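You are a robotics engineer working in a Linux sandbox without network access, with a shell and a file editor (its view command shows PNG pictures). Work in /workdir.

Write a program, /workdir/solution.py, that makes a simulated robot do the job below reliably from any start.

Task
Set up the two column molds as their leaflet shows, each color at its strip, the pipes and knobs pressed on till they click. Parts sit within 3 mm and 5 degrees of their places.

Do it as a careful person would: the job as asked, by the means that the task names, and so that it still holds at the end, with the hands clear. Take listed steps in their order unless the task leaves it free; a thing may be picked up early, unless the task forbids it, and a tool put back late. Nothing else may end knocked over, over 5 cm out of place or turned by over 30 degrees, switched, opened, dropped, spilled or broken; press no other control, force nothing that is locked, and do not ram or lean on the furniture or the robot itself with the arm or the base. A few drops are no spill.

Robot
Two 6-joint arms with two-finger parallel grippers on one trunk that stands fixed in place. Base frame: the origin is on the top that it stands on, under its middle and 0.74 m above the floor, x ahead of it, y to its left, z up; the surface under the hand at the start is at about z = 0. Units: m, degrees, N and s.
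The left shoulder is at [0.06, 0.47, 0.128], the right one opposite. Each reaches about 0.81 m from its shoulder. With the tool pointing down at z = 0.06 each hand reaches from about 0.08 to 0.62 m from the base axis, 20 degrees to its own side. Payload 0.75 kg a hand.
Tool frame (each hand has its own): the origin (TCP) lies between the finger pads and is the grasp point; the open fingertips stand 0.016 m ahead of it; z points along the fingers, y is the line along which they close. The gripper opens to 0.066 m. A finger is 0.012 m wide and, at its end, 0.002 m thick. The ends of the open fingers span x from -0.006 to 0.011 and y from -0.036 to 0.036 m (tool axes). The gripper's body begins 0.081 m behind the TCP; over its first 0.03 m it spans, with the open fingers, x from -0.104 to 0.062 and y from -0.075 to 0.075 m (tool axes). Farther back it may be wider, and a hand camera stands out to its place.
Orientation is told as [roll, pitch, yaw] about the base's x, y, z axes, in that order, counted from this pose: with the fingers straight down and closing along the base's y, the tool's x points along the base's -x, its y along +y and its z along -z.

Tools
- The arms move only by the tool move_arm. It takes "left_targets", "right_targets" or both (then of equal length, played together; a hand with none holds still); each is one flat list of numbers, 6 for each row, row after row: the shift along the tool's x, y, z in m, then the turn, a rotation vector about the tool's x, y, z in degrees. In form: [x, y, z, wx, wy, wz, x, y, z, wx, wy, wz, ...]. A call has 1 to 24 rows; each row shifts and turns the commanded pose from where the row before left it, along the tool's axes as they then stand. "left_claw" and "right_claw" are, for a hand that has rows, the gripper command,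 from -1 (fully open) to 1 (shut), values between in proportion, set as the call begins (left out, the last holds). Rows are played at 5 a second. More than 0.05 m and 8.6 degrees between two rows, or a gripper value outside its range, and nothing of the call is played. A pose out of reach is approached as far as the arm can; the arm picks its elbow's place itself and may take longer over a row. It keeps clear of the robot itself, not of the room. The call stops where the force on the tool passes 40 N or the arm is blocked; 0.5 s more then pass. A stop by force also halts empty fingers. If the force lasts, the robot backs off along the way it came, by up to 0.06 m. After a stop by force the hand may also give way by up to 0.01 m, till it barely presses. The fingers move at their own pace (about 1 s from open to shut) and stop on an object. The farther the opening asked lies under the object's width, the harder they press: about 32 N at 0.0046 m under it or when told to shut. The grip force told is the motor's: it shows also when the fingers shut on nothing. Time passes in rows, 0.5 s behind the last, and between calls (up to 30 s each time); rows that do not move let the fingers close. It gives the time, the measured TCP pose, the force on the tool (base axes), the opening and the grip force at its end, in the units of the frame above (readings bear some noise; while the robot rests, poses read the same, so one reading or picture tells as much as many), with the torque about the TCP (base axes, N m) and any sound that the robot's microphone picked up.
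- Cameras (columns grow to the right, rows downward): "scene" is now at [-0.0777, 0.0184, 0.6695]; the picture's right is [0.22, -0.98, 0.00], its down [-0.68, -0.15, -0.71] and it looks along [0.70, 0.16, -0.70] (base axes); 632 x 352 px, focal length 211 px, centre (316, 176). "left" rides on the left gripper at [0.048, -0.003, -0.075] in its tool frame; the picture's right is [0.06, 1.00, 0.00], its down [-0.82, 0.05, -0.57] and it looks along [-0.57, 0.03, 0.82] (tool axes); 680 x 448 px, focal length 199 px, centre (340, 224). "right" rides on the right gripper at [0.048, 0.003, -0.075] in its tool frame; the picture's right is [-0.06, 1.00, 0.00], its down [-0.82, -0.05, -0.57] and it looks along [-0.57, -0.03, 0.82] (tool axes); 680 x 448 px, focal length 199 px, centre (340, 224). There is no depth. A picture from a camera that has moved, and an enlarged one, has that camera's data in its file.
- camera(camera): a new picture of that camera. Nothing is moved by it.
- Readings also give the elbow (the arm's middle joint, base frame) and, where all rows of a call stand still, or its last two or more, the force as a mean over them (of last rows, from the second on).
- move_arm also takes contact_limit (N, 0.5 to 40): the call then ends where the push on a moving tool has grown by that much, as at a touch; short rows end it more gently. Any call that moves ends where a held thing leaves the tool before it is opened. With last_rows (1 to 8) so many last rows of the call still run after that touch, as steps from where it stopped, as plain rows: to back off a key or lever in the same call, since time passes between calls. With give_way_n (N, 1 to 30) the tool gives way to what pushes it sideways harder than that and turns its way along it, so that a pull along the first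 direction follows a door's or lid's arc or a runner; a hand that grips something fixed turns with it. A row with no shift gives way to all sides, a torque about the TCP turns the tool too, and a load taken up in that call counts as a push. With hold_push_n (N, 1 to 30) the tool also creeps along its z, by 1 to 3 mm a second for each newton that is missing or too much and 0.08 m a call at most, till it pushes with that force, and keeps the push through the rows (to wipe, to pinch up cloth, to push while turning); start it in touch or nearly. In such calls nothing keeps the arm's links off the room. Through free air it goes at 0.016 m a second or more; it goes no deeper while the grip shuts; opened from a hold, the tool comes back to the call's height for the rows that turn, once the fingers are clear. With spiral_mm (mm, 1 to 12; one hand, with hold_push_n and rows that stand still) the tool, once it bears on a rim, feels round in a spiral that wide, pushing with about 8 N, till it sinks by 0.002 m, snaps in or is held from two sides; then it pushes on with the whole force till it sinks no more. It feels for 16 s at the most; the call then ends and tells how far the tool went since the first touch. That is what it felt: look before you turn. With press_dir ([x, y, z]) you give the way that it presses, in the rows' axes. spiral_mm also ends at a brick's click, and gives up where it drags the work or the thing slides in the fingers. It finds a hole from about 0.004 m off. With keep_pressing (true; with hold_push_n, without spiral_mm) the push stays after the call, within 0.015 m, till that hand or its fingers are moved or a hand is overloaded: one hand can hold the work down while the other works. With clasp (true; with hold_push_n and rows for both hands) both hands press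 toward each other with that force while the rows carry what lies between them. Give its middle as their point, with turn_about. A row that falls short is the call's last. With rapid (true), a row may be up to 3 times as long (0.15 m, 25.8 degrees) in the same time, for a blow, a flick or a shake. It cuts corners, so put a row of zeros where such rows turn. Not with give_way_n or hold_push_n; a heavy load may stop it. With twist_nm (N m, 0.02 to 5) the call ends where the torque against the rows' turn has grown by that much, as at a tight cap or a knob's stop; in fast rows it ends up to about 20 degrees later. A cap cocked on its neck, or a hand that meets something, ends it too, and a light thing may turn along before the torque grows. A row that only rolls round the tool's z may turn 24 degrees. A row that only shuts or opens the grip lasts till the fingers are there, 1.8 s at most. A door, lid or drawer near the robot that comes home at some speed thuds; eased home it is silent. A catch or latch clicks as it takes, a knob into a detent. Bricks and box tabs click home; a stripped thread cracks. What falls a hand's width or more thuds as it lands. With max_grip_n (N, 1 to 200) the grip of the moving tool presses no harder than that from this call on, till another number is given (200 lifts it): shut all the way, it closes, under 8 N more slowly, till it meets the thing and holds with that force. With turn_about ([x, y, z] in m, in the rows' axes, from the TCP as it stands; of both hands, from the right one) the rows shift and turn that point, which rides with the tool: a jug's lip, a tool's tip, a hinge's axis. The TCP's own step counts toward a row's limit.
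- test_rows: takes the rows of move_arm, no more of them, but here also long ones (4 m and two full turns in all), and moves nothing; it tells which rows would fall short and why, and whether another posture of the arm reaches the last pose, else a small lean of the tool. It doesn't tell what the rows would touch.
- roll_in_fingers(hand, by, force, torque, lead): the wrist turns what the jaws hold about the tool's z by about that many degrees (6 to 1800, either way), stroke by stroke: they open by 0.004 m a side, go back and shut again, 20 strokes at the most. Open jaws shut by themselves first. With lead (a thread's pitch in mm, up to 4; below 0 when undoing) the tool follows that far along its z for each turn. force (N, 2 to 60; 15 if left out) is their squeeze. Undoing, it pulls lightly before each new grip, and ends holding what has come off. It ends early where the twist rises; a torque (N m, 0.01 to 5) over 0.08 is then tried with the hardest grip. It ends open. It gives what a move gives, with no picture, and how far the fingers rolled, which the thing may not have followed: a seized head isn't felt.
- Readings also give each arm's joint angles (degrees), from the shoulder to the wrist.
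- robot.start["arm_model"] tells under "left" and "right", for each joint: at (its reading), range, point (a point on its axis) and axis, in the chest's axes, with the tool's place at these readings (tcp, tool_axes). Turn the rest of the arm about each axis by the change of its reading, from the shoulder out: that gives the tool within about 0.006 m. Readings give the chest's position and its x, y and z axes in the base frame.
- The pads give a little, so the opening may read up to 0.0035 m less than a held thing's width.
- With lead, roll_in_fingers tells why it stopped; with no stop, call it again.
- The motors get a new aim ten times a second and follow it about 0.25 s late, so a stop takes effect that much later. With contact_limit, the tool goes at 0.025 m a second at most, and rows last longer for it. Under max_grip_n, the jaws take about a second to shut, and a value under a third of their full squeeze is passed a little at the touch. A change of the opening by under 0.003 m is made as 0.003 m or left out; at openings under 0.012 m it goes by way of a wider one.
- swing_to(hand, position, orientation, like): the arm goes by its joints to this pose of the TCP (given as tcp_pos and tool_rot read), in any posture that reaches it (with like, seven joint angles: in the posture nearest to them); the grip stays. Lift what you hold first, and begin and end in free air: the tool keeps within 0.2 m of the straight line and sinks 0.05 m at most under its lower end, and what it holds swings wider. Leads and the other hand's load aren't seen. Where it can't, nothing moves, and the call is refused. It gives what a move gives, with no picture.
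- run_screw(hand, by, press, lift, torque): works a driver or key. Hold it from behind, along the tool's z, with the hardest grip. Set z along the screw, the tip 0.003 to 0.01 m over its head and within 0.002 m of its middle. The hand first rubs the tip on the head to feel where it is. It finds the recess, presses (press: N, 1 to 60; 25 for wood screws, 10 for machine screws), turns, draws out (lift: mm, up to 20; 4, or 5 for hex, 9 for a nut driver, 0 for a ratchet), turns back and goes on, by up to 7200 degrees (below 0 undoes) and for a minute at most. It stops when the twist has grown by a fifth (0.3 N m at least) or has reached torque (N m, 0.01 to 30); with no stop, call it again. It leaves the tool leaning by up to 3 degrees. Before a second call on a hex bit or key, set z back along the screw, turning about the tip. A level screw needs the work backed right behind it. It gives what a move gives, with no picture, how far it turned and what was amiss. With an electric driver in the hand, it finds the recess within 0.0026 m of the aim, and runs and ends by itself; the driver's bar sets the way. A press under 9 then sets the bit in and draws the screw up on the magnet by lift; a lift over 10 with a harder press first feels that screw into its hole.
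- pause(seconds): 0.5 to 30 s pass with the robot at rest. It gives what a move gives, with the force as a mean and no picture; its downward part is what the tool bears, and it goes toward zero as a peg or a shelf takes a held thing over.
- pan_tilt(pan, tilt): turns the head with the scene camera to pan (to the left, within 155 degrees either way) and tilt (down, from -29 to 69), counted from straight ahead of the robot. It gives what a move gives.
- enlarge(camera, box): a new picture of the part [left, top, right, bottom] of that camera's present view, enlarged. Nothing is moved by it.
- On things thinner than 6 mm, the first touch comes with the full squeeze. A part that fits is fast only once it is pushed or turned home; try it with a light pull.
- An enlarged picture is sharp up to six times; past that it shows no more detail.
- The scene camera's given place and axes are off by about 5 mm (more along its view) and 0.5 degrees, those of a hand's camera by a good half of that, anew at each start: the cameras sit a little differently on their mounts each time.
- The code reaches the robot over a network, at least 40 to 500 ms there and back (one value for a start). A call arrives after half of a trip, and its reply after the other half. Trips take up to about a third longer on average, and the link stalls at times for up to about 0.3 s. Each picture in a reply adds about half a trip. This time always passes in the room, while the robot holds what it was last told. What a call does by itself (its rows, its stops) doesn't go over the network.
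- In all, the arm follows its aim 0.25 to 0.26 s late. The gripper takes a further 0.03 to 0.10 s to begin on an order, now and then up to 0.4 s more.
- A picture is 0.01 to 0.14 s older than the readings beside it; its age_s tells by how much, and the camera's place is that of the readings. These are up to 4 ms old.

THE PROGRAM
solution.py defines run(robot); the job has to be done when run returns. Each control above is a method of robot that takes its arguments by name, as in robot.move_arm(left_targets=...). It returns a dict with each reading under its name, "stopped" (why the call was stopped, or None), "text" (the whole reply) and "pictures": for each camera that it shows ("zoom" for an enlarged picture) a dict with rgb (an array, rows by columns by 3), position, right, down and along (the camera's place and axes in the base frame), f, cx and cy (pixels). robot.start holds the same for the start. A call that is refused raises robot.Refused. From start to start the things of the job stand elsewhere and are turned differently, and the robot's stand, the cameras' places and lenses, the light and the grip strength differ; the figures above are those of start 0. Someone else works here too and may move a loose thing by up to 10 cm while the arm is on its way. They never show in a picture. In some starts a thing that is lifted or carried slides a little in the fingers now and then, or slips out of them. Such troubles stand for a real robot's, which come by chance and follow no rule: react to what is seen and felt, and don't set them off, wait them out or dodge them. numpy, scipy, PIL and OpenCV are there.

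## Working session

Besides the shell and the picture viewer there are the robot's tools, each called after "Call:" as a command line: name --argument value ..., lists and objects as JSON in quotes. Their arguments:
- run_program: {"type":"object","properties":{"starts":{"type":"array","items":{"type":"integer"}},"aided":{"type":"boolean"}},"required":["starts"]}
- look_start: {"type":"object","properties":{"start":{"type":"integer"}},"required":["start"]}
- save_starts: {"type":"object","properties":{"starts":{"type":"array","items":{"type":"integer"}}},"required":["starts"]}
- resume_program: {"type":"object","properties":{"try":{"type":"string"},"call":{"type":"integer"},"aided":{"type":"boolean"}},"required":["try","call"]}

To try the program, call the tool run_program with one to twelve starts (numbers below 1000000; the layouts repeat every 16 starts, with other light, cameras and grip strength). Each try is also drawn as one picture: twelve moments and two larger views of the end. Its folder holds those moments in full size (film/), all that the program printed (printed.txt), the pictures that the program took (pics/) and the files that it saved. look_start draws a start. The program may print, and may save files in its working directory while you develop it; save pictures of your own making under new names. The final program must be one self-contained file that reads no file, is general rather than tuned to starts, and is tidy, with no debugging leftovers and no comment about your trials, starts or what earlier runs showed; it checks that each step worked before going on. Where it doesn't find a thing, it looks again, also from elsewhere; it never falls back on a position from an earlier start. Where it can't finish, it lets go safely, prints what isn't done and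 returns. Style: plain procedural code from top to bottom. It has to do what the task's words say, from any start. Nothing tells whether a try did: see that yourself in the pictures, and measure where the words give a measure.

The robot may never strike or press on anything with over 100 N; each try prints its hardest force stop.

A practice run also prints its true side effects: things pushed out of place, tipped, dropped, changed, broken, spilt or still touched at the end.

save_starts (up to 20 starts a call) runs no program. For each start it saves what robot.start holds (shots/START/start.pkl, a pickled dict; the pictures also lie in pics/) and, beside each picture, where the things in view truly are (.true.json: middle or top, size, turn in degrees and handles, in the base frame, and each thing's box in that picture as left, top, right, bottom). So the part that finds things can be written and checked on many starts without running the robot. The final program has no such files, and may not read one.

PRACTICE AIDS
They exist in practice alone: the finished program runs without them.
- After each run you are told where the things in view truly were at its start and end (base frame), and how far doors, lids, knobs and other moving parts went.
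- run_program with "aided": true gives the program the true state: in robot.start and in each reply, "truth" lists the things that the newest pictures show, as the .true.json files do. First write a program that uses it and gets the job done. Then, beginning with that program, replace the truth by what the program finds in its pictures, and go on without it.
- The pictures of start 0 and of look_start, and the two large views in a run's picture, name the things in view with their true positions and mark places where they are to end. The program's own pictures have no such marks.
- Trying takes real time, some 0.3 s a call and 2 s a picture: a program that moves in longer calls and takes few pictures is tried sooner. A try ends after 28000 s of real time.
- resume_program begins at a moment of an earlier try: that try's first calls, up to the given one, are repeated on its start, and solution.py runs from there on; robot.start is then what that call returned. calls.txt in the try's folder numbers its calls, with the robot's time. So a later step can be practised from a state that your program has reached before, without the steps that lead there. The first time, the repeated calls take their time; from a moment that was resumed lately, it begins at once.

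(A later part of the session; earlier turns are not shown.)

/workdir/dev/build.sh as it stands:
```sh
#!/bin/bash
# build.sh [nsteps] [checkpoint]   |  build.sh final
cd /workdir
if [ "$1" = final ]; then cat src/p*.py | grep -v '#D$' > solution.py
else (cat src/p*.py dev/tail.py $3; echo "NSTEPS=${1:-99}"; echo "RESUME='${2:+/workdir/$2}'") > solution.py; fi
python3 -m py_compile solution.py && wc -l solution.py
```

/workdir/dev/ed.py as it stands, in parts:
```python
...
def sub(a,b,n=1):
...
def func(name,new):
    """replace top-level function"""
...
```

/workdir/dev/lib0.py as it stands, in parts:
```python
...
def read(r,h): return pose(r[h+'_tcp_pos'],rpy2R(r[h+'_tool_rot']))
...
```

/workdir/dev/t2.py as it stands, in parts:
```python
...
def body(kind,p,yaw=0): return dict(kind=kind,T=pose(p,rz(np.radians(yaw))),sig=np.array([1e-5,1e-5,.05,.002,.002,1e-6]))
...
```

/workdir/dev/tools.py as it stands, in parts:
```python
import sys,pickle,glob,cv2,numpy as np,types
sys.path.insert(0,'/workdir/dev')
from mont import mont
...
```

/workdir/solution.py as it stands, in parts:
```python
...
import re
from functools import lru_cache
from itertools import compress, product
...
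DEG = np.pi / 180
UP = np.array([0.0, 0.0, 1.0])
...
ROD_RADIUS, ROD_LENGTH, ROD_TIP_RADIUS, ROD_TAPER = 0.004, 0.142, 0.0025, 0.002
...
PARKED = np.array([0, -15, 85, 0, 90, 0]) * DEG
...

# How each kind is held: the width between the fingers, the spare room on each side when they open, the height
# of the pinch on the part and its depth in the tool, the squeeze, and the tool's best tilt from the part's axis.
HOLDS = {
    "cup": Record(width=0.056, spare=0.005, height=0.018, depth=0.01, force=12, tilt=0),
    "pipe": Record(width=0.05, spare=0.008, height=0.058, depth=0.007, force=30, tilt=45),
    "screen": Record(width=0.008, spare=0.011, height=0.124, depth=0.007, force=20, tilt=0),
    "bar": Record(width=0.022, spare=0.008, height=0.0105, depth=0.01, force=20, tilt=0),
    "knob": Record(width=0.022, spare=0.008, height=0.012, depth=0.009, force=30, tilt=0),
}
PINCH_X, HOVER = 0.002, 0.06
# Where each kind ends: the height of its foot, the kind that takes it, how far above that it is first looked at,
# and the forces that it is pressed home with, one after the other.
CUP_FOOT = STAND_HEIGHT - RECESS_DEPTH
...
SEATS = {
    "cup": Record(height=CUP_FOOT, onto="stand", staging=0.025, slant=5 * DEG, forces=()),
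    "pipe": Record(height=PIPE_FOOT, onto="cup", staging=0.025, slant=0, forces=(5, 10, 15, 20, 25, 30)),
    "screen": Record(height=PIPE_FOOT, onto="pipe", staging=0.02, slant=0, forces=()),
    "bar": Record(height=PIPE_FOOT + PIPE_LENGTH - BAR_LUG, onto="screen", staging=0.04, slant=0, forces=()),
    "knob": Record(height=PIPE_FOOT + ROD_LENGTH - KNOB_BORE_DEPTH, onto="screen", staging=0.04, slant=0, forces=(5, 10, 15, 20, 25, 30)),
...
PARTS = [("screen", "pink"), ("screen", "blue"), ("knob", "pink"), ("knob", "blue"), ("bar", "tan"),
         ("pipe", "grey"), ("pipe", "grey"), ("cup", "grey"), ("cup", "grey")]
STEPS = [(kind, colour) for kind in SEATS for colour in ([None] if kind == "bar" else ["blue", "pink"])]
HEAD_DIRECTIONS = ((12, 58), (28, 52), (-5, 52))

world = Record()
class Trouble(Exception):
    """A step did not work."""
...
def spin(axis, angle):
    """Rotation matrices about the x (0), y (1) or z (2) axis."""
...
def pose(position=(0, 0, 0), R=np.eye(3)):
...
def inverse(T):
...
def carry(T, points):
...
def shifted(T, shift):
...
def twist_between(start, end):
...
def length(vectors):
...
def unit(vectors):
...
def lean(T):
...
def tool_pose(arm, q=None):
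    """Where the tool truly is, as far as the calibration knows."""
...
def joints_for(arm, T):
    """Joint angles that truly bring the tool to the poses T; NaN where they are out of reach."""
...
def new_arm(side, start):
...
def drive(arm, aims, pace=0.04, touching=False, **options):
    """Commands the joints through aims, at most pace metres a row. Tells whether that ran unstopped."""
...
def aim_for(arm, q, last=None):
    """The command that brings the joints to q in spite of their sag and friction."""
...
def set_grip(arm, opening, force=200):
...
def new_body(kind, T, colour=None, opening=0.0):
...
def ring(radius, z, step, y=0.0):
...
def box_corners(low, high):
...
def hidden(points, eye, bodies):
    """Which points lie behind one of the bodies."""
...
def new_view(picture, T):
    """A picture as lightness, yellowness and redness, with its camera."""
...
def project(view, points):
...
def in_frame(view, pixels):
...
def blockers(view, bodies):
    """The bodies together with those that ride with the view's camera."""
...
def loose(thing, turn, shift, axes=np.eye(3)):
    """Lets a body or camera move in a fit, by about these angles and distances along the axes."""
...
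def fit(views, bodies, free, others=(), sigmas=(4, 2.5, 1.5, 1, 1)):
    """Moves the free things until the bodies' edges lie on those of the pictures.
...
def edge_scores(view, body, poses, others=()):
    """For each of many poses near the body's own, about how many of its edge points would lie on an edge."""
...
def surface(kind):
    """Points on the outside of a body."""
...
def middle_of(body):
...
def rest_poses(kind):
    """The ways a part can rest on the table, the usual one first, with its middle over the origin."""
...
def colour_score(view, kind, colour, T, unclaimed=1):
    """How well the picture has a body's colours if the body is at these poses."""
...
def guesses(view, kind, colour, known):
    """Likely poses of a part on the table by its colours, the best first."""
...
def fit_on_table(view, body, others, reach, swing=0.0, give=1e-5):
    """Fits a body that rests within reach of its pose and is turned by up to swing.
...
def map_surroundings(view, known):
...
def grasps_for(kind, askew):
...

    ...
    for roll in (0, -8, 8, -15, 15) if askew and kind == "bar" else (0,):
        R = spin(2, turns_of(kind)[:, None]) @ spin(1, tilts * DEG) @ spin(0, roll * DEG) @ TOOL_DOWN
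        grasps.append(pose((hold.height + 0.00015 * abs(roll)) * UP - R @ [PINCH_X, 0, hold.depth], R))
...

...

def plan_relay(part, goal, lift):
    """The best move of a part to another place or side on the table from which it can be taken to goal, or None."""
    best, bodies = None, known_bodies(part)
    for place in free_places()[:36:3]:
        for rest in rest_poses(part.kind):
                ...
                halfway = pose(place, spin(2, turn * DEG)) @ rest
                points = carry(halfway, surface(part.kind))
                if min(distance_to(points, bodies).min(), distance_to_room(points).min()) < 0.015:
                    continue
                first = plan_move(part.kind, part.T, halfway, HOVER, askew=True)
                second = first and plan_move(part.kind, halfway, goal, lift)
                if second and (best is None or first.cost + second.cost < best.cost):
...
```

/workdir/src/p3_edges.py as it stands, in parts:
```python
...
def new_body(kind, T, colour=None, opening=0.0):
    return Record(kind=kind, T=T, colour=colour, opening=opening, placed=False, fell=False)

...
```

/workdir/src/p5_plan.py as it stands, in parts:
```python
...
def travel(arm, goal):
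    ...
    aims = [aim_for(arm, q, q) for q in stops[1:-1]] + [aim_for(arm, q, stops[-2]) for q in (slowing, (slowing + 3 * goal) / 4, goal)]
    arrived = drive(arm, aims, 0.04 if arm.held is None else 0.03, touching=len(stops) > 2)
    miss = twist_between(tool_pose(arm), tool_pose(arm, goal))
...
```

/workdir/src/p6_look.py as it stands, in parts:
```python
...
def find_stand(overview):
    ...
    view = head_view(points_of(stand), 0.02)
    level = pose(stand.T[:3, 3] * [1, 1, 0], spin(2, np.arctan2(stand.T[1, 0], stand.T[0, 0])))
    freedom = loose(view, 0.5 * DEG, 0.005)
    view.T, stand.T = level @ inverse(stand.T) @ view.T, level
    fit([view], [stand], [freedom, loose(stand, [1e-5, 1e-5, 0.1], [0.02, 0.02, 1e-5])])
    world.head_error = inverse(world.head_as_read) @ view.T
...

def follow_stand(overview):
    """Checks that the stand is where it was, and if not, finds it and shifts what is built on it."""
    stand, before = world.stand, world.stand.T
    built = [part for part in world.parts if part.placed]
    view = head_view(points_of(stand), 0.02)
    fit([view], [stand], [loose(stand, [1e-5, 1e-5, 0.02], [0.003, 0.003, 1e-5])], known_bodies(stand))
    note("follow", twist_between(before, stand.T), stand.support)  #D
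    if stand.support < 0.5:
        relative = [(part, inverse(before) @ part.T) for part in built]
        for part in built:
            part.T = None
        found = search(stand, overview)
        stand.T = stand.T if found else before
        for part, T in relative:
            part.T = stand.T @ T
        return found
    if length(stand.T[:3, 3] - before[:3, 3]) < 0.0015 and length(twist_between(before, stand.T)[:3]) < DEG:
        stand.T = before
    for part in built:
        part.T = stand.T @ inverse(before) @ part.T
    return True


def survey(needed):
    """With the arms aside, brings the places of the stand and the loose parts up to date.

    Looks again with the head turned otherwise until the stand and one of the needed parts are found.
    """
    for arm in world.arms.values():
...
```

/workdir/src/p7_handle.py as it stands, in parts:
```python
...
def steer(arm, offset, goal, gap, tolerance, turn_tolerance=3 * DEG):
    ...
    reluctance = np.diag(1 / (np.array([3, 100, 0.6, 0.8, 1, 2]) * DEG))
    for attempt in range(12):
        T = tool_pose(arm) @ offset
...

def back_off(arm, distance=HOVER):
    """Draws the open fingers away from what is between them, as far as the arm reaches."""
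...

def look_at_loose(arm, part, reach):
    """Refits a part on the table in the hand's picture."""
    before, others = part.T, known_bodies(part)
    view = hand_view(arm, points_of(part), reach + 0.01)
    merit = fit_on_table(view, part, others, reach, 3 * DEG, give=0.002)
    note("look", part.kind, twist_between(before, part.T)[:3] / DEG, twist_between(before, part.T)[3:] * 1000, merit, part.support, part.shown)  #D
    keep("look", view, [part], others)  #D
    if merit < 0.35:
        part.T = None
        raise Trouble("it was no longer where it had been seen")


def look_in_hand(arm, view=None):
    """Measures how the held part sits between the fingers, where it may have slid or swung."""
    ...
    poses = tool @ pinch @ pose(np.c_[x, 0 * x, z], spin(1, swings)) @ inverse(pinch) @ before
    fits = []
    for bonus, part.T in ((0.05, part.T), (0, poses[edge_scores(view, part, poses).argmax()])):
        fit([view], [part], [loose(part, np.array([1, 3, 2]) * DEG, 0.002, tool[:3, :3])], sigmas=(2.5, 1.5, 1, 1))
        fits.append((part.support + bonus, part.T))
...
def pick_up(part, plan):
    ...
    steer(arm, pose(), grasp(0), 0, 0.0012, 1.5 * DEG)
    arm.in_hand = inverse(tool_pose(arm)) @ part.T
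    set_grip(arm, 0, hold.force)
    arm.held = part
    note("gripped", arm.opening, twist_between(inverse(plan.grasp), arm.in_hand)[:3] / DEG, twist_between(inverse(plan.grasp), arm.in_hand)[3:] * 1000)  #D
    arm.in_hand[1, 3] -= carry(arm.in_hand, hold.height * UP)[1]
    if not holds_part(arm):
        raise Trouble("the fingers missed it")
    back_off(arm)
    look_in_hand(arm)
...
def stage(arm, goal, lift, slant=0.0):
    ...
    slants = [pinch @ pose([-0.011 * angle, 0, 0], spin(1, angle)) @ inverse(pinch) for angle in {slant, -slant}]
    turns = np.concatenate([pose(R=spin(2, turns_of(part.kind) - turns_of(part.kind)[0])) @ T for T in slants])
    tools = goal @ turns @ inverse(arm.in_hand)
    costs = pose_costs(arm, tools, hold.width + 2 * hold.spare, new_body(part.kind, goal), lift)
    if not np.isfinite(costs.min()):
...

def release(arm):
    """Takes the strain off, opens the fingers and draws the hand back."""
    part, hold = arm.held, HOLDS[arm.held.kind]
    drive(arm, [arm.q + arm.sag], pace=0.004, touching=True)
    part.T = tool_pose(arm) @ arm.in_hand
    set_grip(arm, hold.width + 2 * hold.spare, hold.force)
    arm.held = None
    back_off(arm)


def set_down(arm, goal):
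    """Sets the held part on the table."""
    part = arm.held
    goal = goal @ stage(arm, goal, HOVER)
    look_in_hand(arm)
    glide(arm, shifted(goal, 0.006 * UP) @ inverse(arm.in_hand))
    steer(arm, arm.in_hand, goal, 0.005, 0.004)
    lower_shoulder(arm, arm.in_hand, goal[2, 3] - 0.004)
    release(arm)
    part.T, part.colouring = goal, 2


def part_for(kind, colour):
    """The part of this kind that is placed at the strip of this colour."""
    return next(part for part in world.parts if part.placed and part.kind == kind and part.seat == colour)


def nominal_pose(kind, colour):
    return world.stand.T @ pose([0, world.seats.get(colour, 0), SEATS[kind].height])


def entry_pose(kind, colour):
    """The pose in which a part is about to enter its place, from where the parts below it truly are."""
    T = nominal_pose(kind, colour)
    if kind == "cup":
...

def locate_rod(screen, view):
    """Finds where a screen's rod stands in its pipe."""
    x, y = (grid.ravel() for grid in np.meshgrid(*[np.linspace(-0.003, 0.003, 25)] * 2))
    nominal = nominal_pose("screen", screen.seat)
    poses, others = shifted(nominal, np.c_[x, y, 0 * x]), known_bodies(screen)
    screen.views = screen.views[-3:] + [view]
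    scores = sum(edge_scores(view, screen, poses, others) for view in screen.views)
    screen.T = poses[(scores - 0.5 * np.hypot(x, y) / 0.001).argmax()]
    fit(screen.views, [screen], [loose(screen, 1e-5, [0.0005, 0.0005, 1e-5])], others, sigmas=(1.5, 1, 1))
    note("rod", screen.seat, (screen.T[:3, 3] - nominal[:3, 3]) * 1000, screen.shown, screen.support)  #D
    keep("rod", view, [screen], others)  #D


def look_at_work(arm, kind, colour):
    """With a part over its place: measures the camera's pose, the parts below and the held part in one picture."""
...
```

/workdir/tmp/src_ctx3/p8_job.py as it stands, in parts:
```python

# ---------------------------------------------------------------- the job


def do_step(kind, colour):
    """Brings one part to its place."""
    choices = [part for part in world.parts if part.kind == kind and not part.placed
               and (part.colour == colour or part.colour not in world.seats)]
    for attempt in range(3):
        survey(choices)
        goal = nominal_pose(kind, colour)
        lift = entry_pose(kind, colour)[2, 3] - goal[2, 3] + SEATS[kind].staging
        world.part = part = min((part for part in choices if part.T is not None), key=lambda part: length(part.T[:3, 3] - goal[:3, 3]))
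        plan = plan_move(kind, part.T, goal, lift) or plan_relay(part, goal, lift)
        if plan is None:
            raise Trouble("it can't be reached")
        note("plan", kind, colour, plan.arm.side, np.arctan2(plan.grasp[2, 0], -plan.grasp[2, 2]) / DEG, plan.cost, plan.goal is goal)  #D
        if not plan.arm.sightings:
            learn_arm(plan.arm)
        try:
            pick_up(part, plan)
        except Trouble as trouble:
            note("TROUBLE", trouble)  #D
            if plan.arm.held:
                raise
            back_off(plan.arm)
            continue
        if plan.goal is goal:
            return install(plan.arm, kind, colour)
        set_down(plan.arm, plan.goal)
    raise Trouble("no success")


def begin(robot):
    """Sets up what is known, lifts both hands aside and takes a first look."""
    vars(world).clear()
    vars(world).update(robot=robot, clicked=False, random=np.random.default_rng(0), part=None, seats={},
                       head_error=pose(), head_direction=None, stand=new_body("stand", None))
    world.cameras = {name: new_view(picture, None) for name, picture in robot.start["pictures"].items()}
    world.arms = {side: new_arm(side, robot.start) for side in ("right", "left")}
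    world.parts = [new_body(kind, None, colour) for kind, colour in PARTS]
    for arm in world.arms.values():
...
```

```bash
cd /workdir && cat > tmp/e.py <<'E'
import sys; sys.path.insert(0,'/workdir/dev')
from ed import *
sub(", touching=len(stops) > 2)",")")
sub("placed=False, fell=False)","placed=False, fell=False, refuted=[])")
sub("from functools import lru_cache","from functools import lru_cache, partial")
sub('''# How each kind is held: the width between the fingers, the spare room on each side when they open, the height
# of the pinch on the part and its depth in the tool, the squeeze, and the tool's best tilt from the part's axis.''',
'''# How each kind is held: the width between the fingers, the spare room on each side when they open, the height
# of the pinch on the part and its depth in the tool, the squeeze, the tool's best tilt from the part's axis,
# and the share of its edges that have to show before the fingers close.''')
sub("force=12, tilt=0)","force=12, tilt=0, support=0.7)")
sub("force=30, tilt=45)","force=30, tilt=45, support=0.5)")
sub("height=0.124, depth=0.007, force=20, tilt=0)","height=0.124, depth=0.007, force=20, tilt=0, support=0.7)")
sub("depth=0.01, force=20, tilt=0)","depth=0.01, force=20, tilt=0, support=0.75)")
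sub("force=30, tilt=0)","force=30, tilt=0, support=0.7)")
sub('''# and the forces that it is pressed home with, one after the other.''','''# its slant as it enters, and whether it is pressed on till it clicks.''')
sub("forces=()","clicks=False",0)
sub("forces=(5, 10, 15, 20, 25, 30)","clicks=True",0)
sub('''onto="screen", staging=0.04, slant=0, clicks=True),
}''','''onto="screen", staging=0.04, slant=0, clicks=True),
}
PRESS_FORCES = (5, 10, 15, 20, 25, 30)''')
func('search','''
def search(body, overview, look=head_view):
    """Finds a body on the table: tries the places that have its colour, close up. Tells whether it was found.

    A body that is not found keeps its last pose, since it may be hidden there.
    """
    known, best = known_bodies(body), Record(evidence=0, merit=0, T=body.T)
    least = 0.4 if body.T is None else 0.5
    untried = [body.T] * (body.T is not None) + guesses(overview, body.kind, body.colour, known)[:9]
    while untried and best.merit < 0.55:
        place = middle_of(new_body(body.kind, untried[0]))
        near = [length(middle_of(new_body(body.kind, T)) - place) < 0.02 for T in untried]
        rivals, untried = list(compress(untried, near)), list(compress(untried, np.logical_not(near)))
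        view = look(points_of(*(new_body(body.kind, T) for T in rivals)), 0.02)
        for body.T in rivals:
            swing = 180 * DEG if body.kind == "screen" else 12 * DEG
            merit = fit_on_table(view, body, known, 0.012, swing, 0.004 if body is world.stand else 0.001)
            merit -= 0.15 * sum(is_like(body.T, T) for T in body.refuted)
            usual = abs(body.T[2, 2] - rest_poses(body.kind)[0][2, 2]) < 0.1
            evidence = (merit - least) * body.shown / view.f * (1 if usual or body.fell else 0.4)
            note("search", body.kind, body.colour, middle_of(body), lean(body.T) / DEG, merit, body.support, evidence * 1000)  #D
            if evidence > best.evidence and distance_to(points_of(body), known).min() > -0.004:
                best = Record(evidence=evidence, merit=merit, T=body.T)
                keep("search", view, [body], known)  #D
    body.T = best.T
    if best.evidence:
        body.colouring = colour_score(overview, body.kind, body.colour, body.T) * (look is head_view)
    return best.evidence > 0


def is_like(T, other):
    return length(T[:3, 3] - other[:3, 3]) < 0.01 and T[:3, 2] @ other[:3, 2] > 0.95
''')
func('follow_stand','''
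def follow_stand(overview):
    """Checks that the stand is where it was; if not, finds it and shifts what is built on it. Tells whether it was seen."""
    stand, before = world.stand, world.stand.T
    built = [(part, inverse(before) @ part.T) for part in world.parts if part.placed]
    view = head_view(points_of(stand), 0.02)
    fit([view], [stand], [loose(stand, [1e-5, 1e-5, 0.02], [0.003, 0.003, 1e-5])], known_bodies(stand))
    note("follow", twist_between(before, stand.T), stand.support)  #D
    seen = stand.support > 0.7
    if not seen:
        stand.T = before
        for part, _ in built:
            part.T = None
        seen = search(stand, overview)
    shift = length(points_of(stand) - carry(before, surface("stand"))).max()
    stand.T = level(stand.T) if shift > 0.002 else before
    for part, T in built:
        part.T = stand.T @ T
    if shift > 0.005:
        for arm in world.arms.values():
            arm.sightings = []
    return seen


def level(T):
    """The nearest pose flat on the table."""
    return pose(T[:3, 3] * [1, 1, 0], spin(2, np.arctan2(T[1, 0], T[0, 0])))
''')
sub('''    level = pose(stand.T[:3, 3] * [1, 1, 0], spin(2, np.arctan2(stand.T[1, 0], stand.T[0, 0])))
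    freedom = loose(view, 0.5 * DEG, 0.005)
    view.T, stand.T = level @ inverse(stand.T) @ view.T, level
''','''    freedom = loose(view, 0.5 * DEG, 0.005)
    view.T, stand.T = level(stand.T) @ inverse(stand.T) @ view.T, level(stand.T)
''')
func('survey','''
def survey(needed=()):
    """With the arms aside, brings the places of the stand and the loose parts up to date.

    Looks again with the head turned otherwise, and then with the hands, until one of the needed parts is found.
    """
    for arm in world.arms.values():
        park(arm)
    area, stand_seen = box_corners([0.03, -0.3, 0], [0.66, 0.58, 0]), False
    for direction in HEAD_DIRECTIONS:
        if direction != world.head_direction:
            world.head_direction = direction
            turn_head(*direction)
        whole, overview = head_view(), head_view(area)
        if world.stand.T is None:
            map_surroundings(whole, [])
            if not find_stand(overview):
                continue
            whole.T = overview.T = world.head_as_read @ world.head_error
        elif not follow_stand(overview):
            continue
        stand_seen = True
        lying = [part for part in world.parts if not part.placed and not any(arm.held is part for arm in world.arms.values())]
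        for part in lying:
            if part.T is not None and colour_score(overview, part.kind, part.colour, part.T) < part.colouring - 0.15:
                note("lost", part.kind, part.colour, colour_score(overview, part.kind, part.colour, part.T), part.colouring)  #D
                search(part, overview)
        for part in lying:
            if part.T is None:
                search(part, overview)
        map_surroundings(whole, known_bodies())
        keep("overview", overview, known_bodies())  #D
        if not needed or any(part.T is not None for part in needed):
            return
    if not stand_seen:
        raise Trouble("the stand can't be seen")
    search_by_hand(needed)
''')
func('park','''
def is_parked(arm):
    return np.abs(arm.q - PARKED).max() < 5 * DEG


def park(arm):
    if not is_parked(arm):
        travel(arm, PARKED)
''')
s=open('/workdir/src/p6_look.py').read()
s+='''

def search_by_hand(needed):
    """Looks for one of the needed parts with the hands' cameras, over one patch of the table after the other."""
    for ahead, aside in product((0.11, -0.14), (0, 0.24, -0.24)):
        patch = world.stand.T[:3, 3] + [ahead, aside, 0]
        arm = world.arms["left" if patch[1] > 0 else "right"]
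        if not arm.sightings:
            learn_arm(arm)
        choices = lookouts(arm, patch[None], 0.22, 0.35, 0.04)
        if len(choices):
            travel(arm, choices[np.argmax(unit(tool_pose(arm, choices)[:, :3, 3] - patch)[:, 2])])
            overview = hand_view(arm)
            found = any(search(part, overview, partial(hand_view, arm)) for part in needed)
            park(arm)
            if found:
                return
    raise Trouble("it can't be found")
'''
open('/workdir/src/p6_look.py','w').write(s)
func('back_off','''
def back_off(arm):
    """Draws the fingers away from what is between them, or lifts what they hold clear, as far as the arm reaches."""
    tool, distance = tool_pose(arm), HOVER
    if arm.held is not None:
        while distance < 0.14 and distance_to(carry(tool, load_of(arm)) + distance * UP, known_bodies()).min() < 0.008:
            distance += 0.02
    for share in (1, 0.85, 0.7, 0.4):
        goal = shifted(tool, share * distance * way_out(tool))
        if not np.isnan(joints_for(arm, goal)).any():
            return glide(arm, goal, 0.008)
''')
func('look_at_loose','''
def look_at_loose(arm, part, reach):
    """Refits a part on the table in the hand's picture."""
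    before, others = part.T, known_bodies(part)
    view = hand_view(arm, points_of(part), reach + 0.01)
    fit_on_table(view, part, others, reach, 3 * DEG, give=0.002)
    note("look", part.kind, twist_between(before, part.T)[:3] / DEG, twist_between(before, part.T)[3:] * 1000, part.support, part.shown)  #D
    keep("look", view, [part], others)  #D
    if part.shown < 20 or part.support < HOLDS[part.kind].support - 0.05 * len(part.refuted):
        part.T = None
        part.refuted.append(before)
        raise Trouble("it was not where it had been seen")
''')
sub('''    fits = []
    for bonus, part.T in ((0.05, part.T), (0, poses[edge_scores(view, part, poses).argmax()])):
        fit([view], [part], [loose(part, np.array([1, 3, 2]) * DEG, 0.002, tool[:3, :3])], sigmas=(2.5, 1.5, 1, 1))''',
'''    fits, others = [], known_bodies()
    for bonus, part.T in ((0.05, part.T), (0, poses[edge_scores(view, part, poses, others).argmax()])):
        fit([view], [part], [loose(part, np.array([1, 3, 2]) * DEG, 0.002, tool[:3, :3])], others, sigmas=(2.5, 1.5, 1, 1))''')
sub('''    arm.in_hand = inverse(tool_pose(arm)) @ part.T
    set_grip(arm, 0, hold.force)
    arm.held = part
''','''    arm.in_hand = inverse(tool_pose(arm)) @ part.T
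    set_grip(arm, 0, hold.force)
''')
sub('''    arm.in_hand[1, 3] -= carry(arm.in_hand, hold.height * UP)[1]
    if not holds_part(arm):
        raise Trouble("the fingers missed it")
''','''    if not holds(arm, part):
        set_grip(arm, plan.opening)
        part.colouring = np.inf
        raise Trouble("the fingers missed it")
    arm.in_hand[1, 3] -= carry(arm.in_hand, hold.height * UP)[1]
    arm.held, arm.tries, part.origin, part.refuted = part, 0, part.T, []
''')
sub("costs = pose_costs(arm, tools, hold.width + 2 * hold.spare, new_body(part.kind, goal), lift)",
    "costs = pose_costs(arm, shifted(tools, 0.004 * UP), hold.width + 2 * hold.spare, new_body(part.kind, goal), lift - 0.004)")
func('release','''
def release(arm):
    """Takes the strain off, opens the fingers and draws the hand back."""
    part, hold = arm.held, HOLDS[arm.held.kind]
    drive(arm, [aim_for(arm, arm.q)], pace=0.004, touching=True)
    part.T, part.colouring, arm.held = tool_pose(arm) @ arm.in_hand, np.inf, None
    set_grip(arm, hold.width + 2 * hold.spare, hold.force)
''')
sub('"""Takes the strain off, opens the fingers and draws the hand back."""','"""Takes the strain off and opens the fingers."""')
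func('set_down','''
def set_down(arm, goal):
    """Sets the held part on the table."""
    part = arm.held
    goal = goal @ stage(arm, goal, HOVER)
    look_in_hand(arm)
    glide(arm, shifted(goal, 0.008 * UP) @ inverse(arm.in_hand))
    steer(arm, arm.in_hand, goal, 0.005, 0.004)
    lower_shoulder(arm, arm.in_hand, goal[2, 3] - 0.004)
    release(arm)
    part.T = goal
    back_off(arm)


def put_aside(arm):
    """Sets the held part on a free place of the table, so that it can be taken anew."""
    part, hold = arm.held, HOLDS[arm.held.kind]
    for place, rest, turn in product(free_places()[:60:2], rest_poses(part.kind), (0, 90, 180, 270)):
        goal = pose(place, spin(2, turn * DEG)) @ rest
        tools = goal @ turns_about_axis(part.kind) @ inverse(arm.in_hand)
        if lies_free(part.kind, goal) and pose_costs(arm, tools, hold.width + 2 * hold.spare, new_body(part.kind, goal), HOVER).min() < 4:
            return set_down(arm, goal)
    set_down(arm, part.origin)
''')
sub(", part.origin, part.refuted = part, 0, part.T, []",", part.origin, part.refuted = part, 0, part.T, []")
sub("np.concatenate([pose(R=spin(2, turns_of(part.kind) - turns_of(part.kind)[0])) @ T for T in slants])","np.concatenate([turns_about_axis(part.kind) @ T for T in slants])")
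func('turns_of','''
def turns_about_axis(kind):
    """The turns after which a part fits its place just the same."""
    return pose(R=spin(2, np.arange(0, 360, 180 if kind == "bar" else 15) * DEG))
''')
sub("R = spin(2, turns_of(kind)[:, None]) @ spin(1, tilts * DEG)","R = turns_about_axis(kind)[:, None, :3, :3] @ spin(2, 90 * DEG) @ spin(1, tilts * DEG)")
sub('''    best, bodies = None, known_bodies(part)
''','''    best = None
''')
sub('''                points = carry(halfway, surface(part.kind))
                if min(distance_to(points, bodies).min(), distance_to_room(points).min()) < 0.015:
                    continue
                first = plan_move(part.kind, part.T, halfway, HOVER, askew=True)
''','''                first = lies_free(part.kind, halfway) and plan_move(part.kind, part.T, halfway, HOVER, askew=True)
''')
sub('''def plan_relay(''','''def lies_free(kind, T):
    points = carry(T, surface(kind))
    return min(distance_to(points, known_bodies(world.part)).min(), distance_to_room(points).min()) > 0.015


def plan_relay(''')
func('locate_rod','''
def locate_rod(screen, view):
    """Finds where a screen's rod stands in its pipe, if the view shows its tip from above."""
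    nominal, others, eye = nominal_pose("screen", screen.seat), known_bodies(screen), view.T[:3, 3]
    tip = carry(screen.T, ring(ROD_RADIUS, ROD_LENGTH, 1)[:, :3])
    if unit(eye - tip[0])[2] < 0.7 or hidden(tip, eye, blockers(view, others)).any() or not in_frame(view, project(view, tip)).all():
        return
    x, y = (grid.ravel() for grid in np.meshgrid(*[np.linspace(-0.003, 0.003, 25)] * 2))
    poses = shifted(nominal, np.c_[x, y, 0 * x])
    screen.T = poses[(edge_scores(view, screen, poses, others) - np.hypot(x, y) / 0.002).argmax()]
    fit([view], [screen], [loose(screen, 1e-5, [0.0005, 0.0005, 1e-5])], others, sigmas=(1.5, 1, 1))
    note("rod", screen.seat, (screen.T[:3, 3] - nominal[:3, 3]) * 1000, screen.shown, screen.support)  #D
    keep("rod", view, [screen], others)  #D
''')
func('look_at_work','''
def look_at_work(arm, newcomer=None):
    """Measures the hand camera's pose, the placed parts and the held part in one picture."""
    built = [part for part in world.parts if part.placed]
    for part in built:
        if part.kind in ("cup", "pipe"):
            part.T = nominal_pose(part.kind, part.seat)
    if arm.held is not None:
        arm.held.T = tool_pose(arm) @ arm.in_hand
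    view = hand_view(arm, points_of(world.stand, *built, *filter(None, [arm.held])))
    slack = [(part, 4 if part is newcomer else 1) for part in built if part.kind != "screen"]
    if not sight_stand(arm, view, parts=[(part, [1e-3, 1e-3, 0.004 * k], [0.0004 * k, 0.0004 * k, 0.0001]) for part, k in slack]):
        raise Trouble("the stand was not where it had been seen")
    if arm.held is not None:
        look_in_hand(arm, view)
        view.riders[1] = (arm.held, inverse(arm.lens) @ arm.in_hand)
    for part in built:
        if part.kind == "screen":
            locate_rod(part, view)
''')
func('install','''
def enter(arm, colour, turn):
    """Lines the held part up over its place and lowers it until it has entered. Returns its pose at the entry.

    If it keeps landing on the rim, it is aimed farther and farther round the measured place.
    """
    kind = arm.held.kind
    for attempt in range(10):
        look_at_work(arm)
        entry = shifted(entry_pose(kind, colour) @ turn, spin(2, 2.4 * attempt) @ [0.0006 * max(attempt - 1, 0) ** 0.5, 0, 0])
        steer(arm, arm.in_hand, entry, 0.006, 0.0006, (0.4 if kind == "bar" else 5) * DEG)
        if any(lower_shoulder(arm, arm.in_hand, entry[2, 3] - stroke) < entry[2, 3] - 0.003 for stroke in (0.005, 0.008)):
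            look_in_hand(arm)
            note("entry", kind, attempt, twist_between(entry, arm.held.T)[:3] / DEG, twist_between(entry, arm.held.T)[3:] * 1000, arm.force)  #D
            if arm.held.T[2, 3] < entry[2, 3] - 0.002 and lean(arm.held.T) < lean(entry) + 3 * DEG:
                return entry
        note("no entry", kind, attempt, twist_between(entry, tool_pose(arm) @ arm.in_hand)[3:] * 1000, arm.force)  #D
        lower_shoulder(arm, arm.in_hand, entry[2, 3] + 0.012)
    raise Trouble("it doesn't go in")


def press_home(arm, final):
    """Presses the held part down, harder and harder, till it clicks."""
    for attempt in range(3):
        for force in PRESS_FORCES:
            if world.clicked:
                return
            if press(arm, arm.in_hand, final, force) < final[2, 3] - 0.005:
                break
        if world.clicked:
            return
        drive(arm, [aim_for(arm, arm.q)], pace=0.004, touching=True)
        look_at_work(arm)
    raise Trouble("it doesn't click")


def install(arm, colour):
    """Puts the held part into its place, lets go and checks that it sits there."""
    part, seat = arm.held, SEATS[arm.held.kind]
    home = nominal_pose(part.kind, colour)
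    arm.tries, world.clicked = arm.tries + 1, False
    turn = stage(arm, home, staging_height(part.kind, colour), seat.slant)
    look_at_work(arm)
    glide(arm, shifted(entry_pose(part.kind, colour) @ turn, 0.01 * UP) @ inverse(arm.in_hand), 0.006)
    world.turn = turn; checkpoint("in", part.kind + str(colour))  #D
    entry = enter(arm, colour, turn)
    final = shifted(entry, UP * (home[2, 3] - entry[2, 3]))
    if entry[2, 3] - final[2, 3] > 0.015:
        glide(arm, shifted(final, 0.005 * UP) @ inverse(arm.in_hand), 0.004, touching=True)
    if part.kind == "screen":
        final = home @ turn
        steer(arm, arm.in_hand, final, 0.004, 0.0006)
    for stroke in (0.001, 0.004):
        if lower_shoulder(arm, arm.in_hand, final[2, 3] - stroke) < final[2, 3] + 0.0015:
            break
    note("lowered", twist_between(final, tool_pose(arm) @ arm.in_hand)[3:] * 1000, arm.force)  #D
    if seat.clicks:
        press_home(arm, final)
    release(arm)
    let_go_at = part.T
    part.T, part.placed, part.seat, part.support = final if part.kind in ("bar", "knob") else home, True, colour, 0.0
    back_off(arm)
    look_at_work(arm, part)
    note("placed", part.kind, colour, twist_between(home, part.T)[3:] * 1000, lean(part.T) / DEG, part.support)  #D
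    if not seat.clicks and (part.support < 0.6 or length(part.T[:3, 3] - home[:3, 3]) > 0.003):
        part.T, part.placed = let_go_at, False
        raise Trouble("it doesn't sit in its place")
''')
sub('''def locate_rod(''','''def staging_height(kind, colour):
    return entry_pose(kind, colour)[2, 3] - SEATS[kind].height + SEATS[kind].staging


def locate_rod(''')
open('/workdir/src/p8_job.py','w').write('''

# ---------------------------------------------------------------- the job


def begin(robot):
    """Sets up what is known and lifts both hands aside."""
    vars(world).clear()
    vars(world).update(robot=robot, clicked=False, random=np.random.default_rng(0), part=None, seats={},
                       head_error=pose(), head_direction=None, stand=new_body("stand", None))
    world.cameras = {name: new_view(picture, None) for name, picture in robot.start["pictures"].items()}
    world.arms = {side: new_arm(side, robot.start) for side in ("right", "left")}
    world.parts = [new_body(kind, None, colour) for kind, colour in PARTS]
    for arm in world.arms.values():
        measure_lens(arm, robot.start["pictures"][arm.side])
        drive(arm, [arm.aim - np.eye(6)[1] * 12 * DEG, aim_for(arm, PARKED)])


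def is_done(kind, colour):
    return any(part.placed and part.kind == kind and part.seat == colour for part in world.parts)


def advance(kind, colour):
    """Brings a part to its place, or else to where it can be taken there from."""
    choices = [part for part in world.parts if part.kind == kind and not part.placed and part.colour in (colour, "grey", "tan")]
    survey(choices)
    for arm in world.arms.values():
        if arm.held is not None:
            return install(arm, colour) if arm.tries == 1 else put_aside(arm)
    goal, lift = nominal_pose(kind, colour), staging_height(kind, colour)
    for world.part in sorted((part for part in choices if part.T is not None), key=lambda part: length(part.T[:3, 3] - goal[:3, 3])):
        plan = plan_move(kind, world.part.T, goal, lift) or plan_relay(world.part, goal, lift)
        if plan:
            break
    else:
        world.part.T = None
        raise Trouble("it can't be reached")
    note("plan", kind, colour, plan.arm.side, np.arctan2(plan.grasp[2, 0], -plan.grasp[2, 2]) / DEG, plan.cost, plan.goal is goal)  #D
    if not plan.arm.sightings:
        learn_arm(plan.arm)
    pick_up(world.part, plan)
    return install(plan.arm, colour) if plan.goal is goal else set_down(plan.arm, plan.goal)


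def attempt(action, *arguments):
    """Runs an action and tells whether it went without trouble."""
    try:
        action(*arguments)
    except (Trouble, world.robot.Refused) as trouble:
        print(f"Trouble: {trouble}")
        note("TROUBLE", trouble)  #D
        return False
    return True


def let_go(arm):
    """Lowers what the hand holds till it rests on something, and opens the fingers."""
    tool = tool_pose(arm)
    glide(arm, shifted(tool, -carry(tool, load_of(arm))[:, 2].min() * UP), 0.004, touching=True, contact_limit=8)
    release(arm)
    back_off(arm)


def run(robot):
    begin(robot)
    for kind, colour in STEPS:
        checkpoint(kind, colour)  #D
        for _ in range(ATTEMPTS):
            if not is_done(kind, colour) and not attempt(advance, kind, colour):
                for arm in world.arms.values():
                    if not is_parked(arm):
                        attempt(back_off, arm)
        if not is_done(kind, colour):
            break
    for arm in world.arms.values():
        if arm.held is not None and not attempt(put_aside, arm) and arm.held is not None:
            attempt(let_go, arm)
        attempt(park, arm)
    missing = [" ".join(filter(None, (colour, kind))) for kind, colour in STEPS if not is_done(kind, colour)]
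    print("Not done: " + ", ".join(missing) if missing else "Both molds are set up.")
''')
sub('''HEAD_DIRECTIONS = (''','''ATTEMPTS = 10
HEAD_DIRECTIONS = (''')
sub("for attempt in range","for count in range",0) if False else None
E
python3 tmp/e.py && sed -i 's/def attempt(action/def succeeds(action/; s/not attempt(/not succeeds(/g; s/ attempt(\(back_off\|let_go\|park\)/ succeeds(\1/' src/p8_job.py && dev/build.sh && python3 -m pyflakes solution.py 2>&1 | head; sed -n '/^def pick_up/,/^def stage/p' src/p7_handle.py
```

```text
1729 solution.py
python3.13: No module named pyflakes
def pick_up(part, plan):
    """Takes a part by the planned grasp, guided by the hand's camera, and lifts it."""
    arm, hold = plan.arm, HOLDS[part.kind]

    def grasp(gap):
        return shifted(part.T @ plan.grasp, gap * way_out(part.T @ plan.grasp))

    set_grip(arm, plan.opening)
    travel(arm, joints_for(arm, grasp(HOVER)))
    look_at_loose(arm, part, 0.012)
    glide(arm, grasp(0.028))
    look_at_loose(arm, part, 0.005)
    steer(arm, pose(), grasp(0.022), 0.002, 0.0015, 1.5 * DEG)
    glide(arm, grasp(0.005), 0.006)
    look_at_loose(arm, part, 0.004)
    steer(arm, pose(), grasp(0), 0, 0.0012, 1.5 * DEG)
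    arm.in_hand = inverse(tool_pose(arm)) @ part.T
    set_grip(arm, 0, hold.force)
    note("gripped", arm.opening, twist_between(inverse(plan.grasp), arm.in_hand)[:3] / DEG, twist_between(inverse(plan.grasp), arm.in_hand)[3:] * 1000)  #D
    if not holds(arm, part):
        set_grip(arm, plan.opening)
        part.colouring = np.inf
        raise Trouble("the fingers missed it")
    arm.in_hand[1, 3] -= carry(arm.in_hand, hold.height * UP)[1]
    arm.held, arm.tries, part.origin, part.refuted = part, 0, part.T, []
    back_off(arm)
    look_in_hand(arm)


# ---------------------------------------------------------------- setting down


def stage(arm, goal, lift, slant=0.0):
```

```bash
cd /workdir && cat > dev/lint.py <<'E'
import ast,builtins,symtable,sys,re
src=open('/workdir/solution.py').read()
top=symtable.symtable(src,'s','exec');defined={s.get_name() for s in top.get_symbols() if s.is_assigned() or s.is_imported() or s.is_namespace()}
used=set()
def walk(t):
    for s in t.get_symbols():
        if s.is_global() and s.is_referenced() or (t is top and s.is_referenced()):
            used.add(s.get_name())
            if s.get_name() not in defined and not hasattr(builtins,s.get_name()) and not s.get_name().startswith('__'): print('UNDEFINED',s.get_name(),'in',t.get_name())
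        if t is not top and t.get_type()=='function' and s.is_local() and not s.is_referenced() and s.get_name() not in('_','.0') and not any(s.get_name() in [x.get_name() for x in c.get_symbols()] for c in t.get_children()): print('unused local',s.get_name(),'in',t.get_name())
    for c in t.get_children(): walk(c)
walk(top)
print('unused:',sorted(defined-used-{'run'}))
print('long:',[i+1 for i,l in enumerate(src.split('\n')) if len(l)>150 and not l.endswith('#D')][:20])
E
python3 dev/lint.py
cat > dev/sum.sh <<'E'
#!/bin/bash
# sum.sh RUN : one-line-per-event summary
for d in /workdir/runs/$1*; do echo "--- $(basename $d) $(tail -1 $d/log.txt) | $(tail -1 $d/printed.txt | cut -c1-100)"
 awk '/==== STEP/ && !/\(in /{st=$4" "$5} /TROUBLE|EXC|STOPPED|HEARD/ && !/heard: snap/{print "   ",st,substr($0,1,170)} /no entry/{n[st]++} / plan .*False/{r=r" "st} END{s="";for(k in n)s=s" "k":"n[k]; if(s!=""||r!="")print "    misses"s" relays"r}' $d/log.txt; done
E
chmod +x dev/sum.sh
```

```text
unused local step in rectangle
unused local corners in rectangle
unused local z0 in flanks
unused local z1 in flanks
unused local step in flanks
unused local points in on_both_fingers
unused local opening in on_both_fingers
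unused local radius in rings
unused local half_width in slab
unused local half_length in slab
unused local view in colour_score
unused local T in colour_score
unused local unclaimed in colour_score
unused local radial in distance_to
unused local without in known_bodies
unused local held in known_bodies
unused local arm in pose_costs
unused local opening in pose_costs
unused local target in pose_costs
unused local lift in pose_costs
unused local bodies in pose_costs
unused local place in search
unused local pinch in stage
unused local newcomer in look_at_work
unused local attempt in press_home
UNDEFINED experiment in run
unused: ['_copy']
long: [1673, 1686, 1688, 1692]
```

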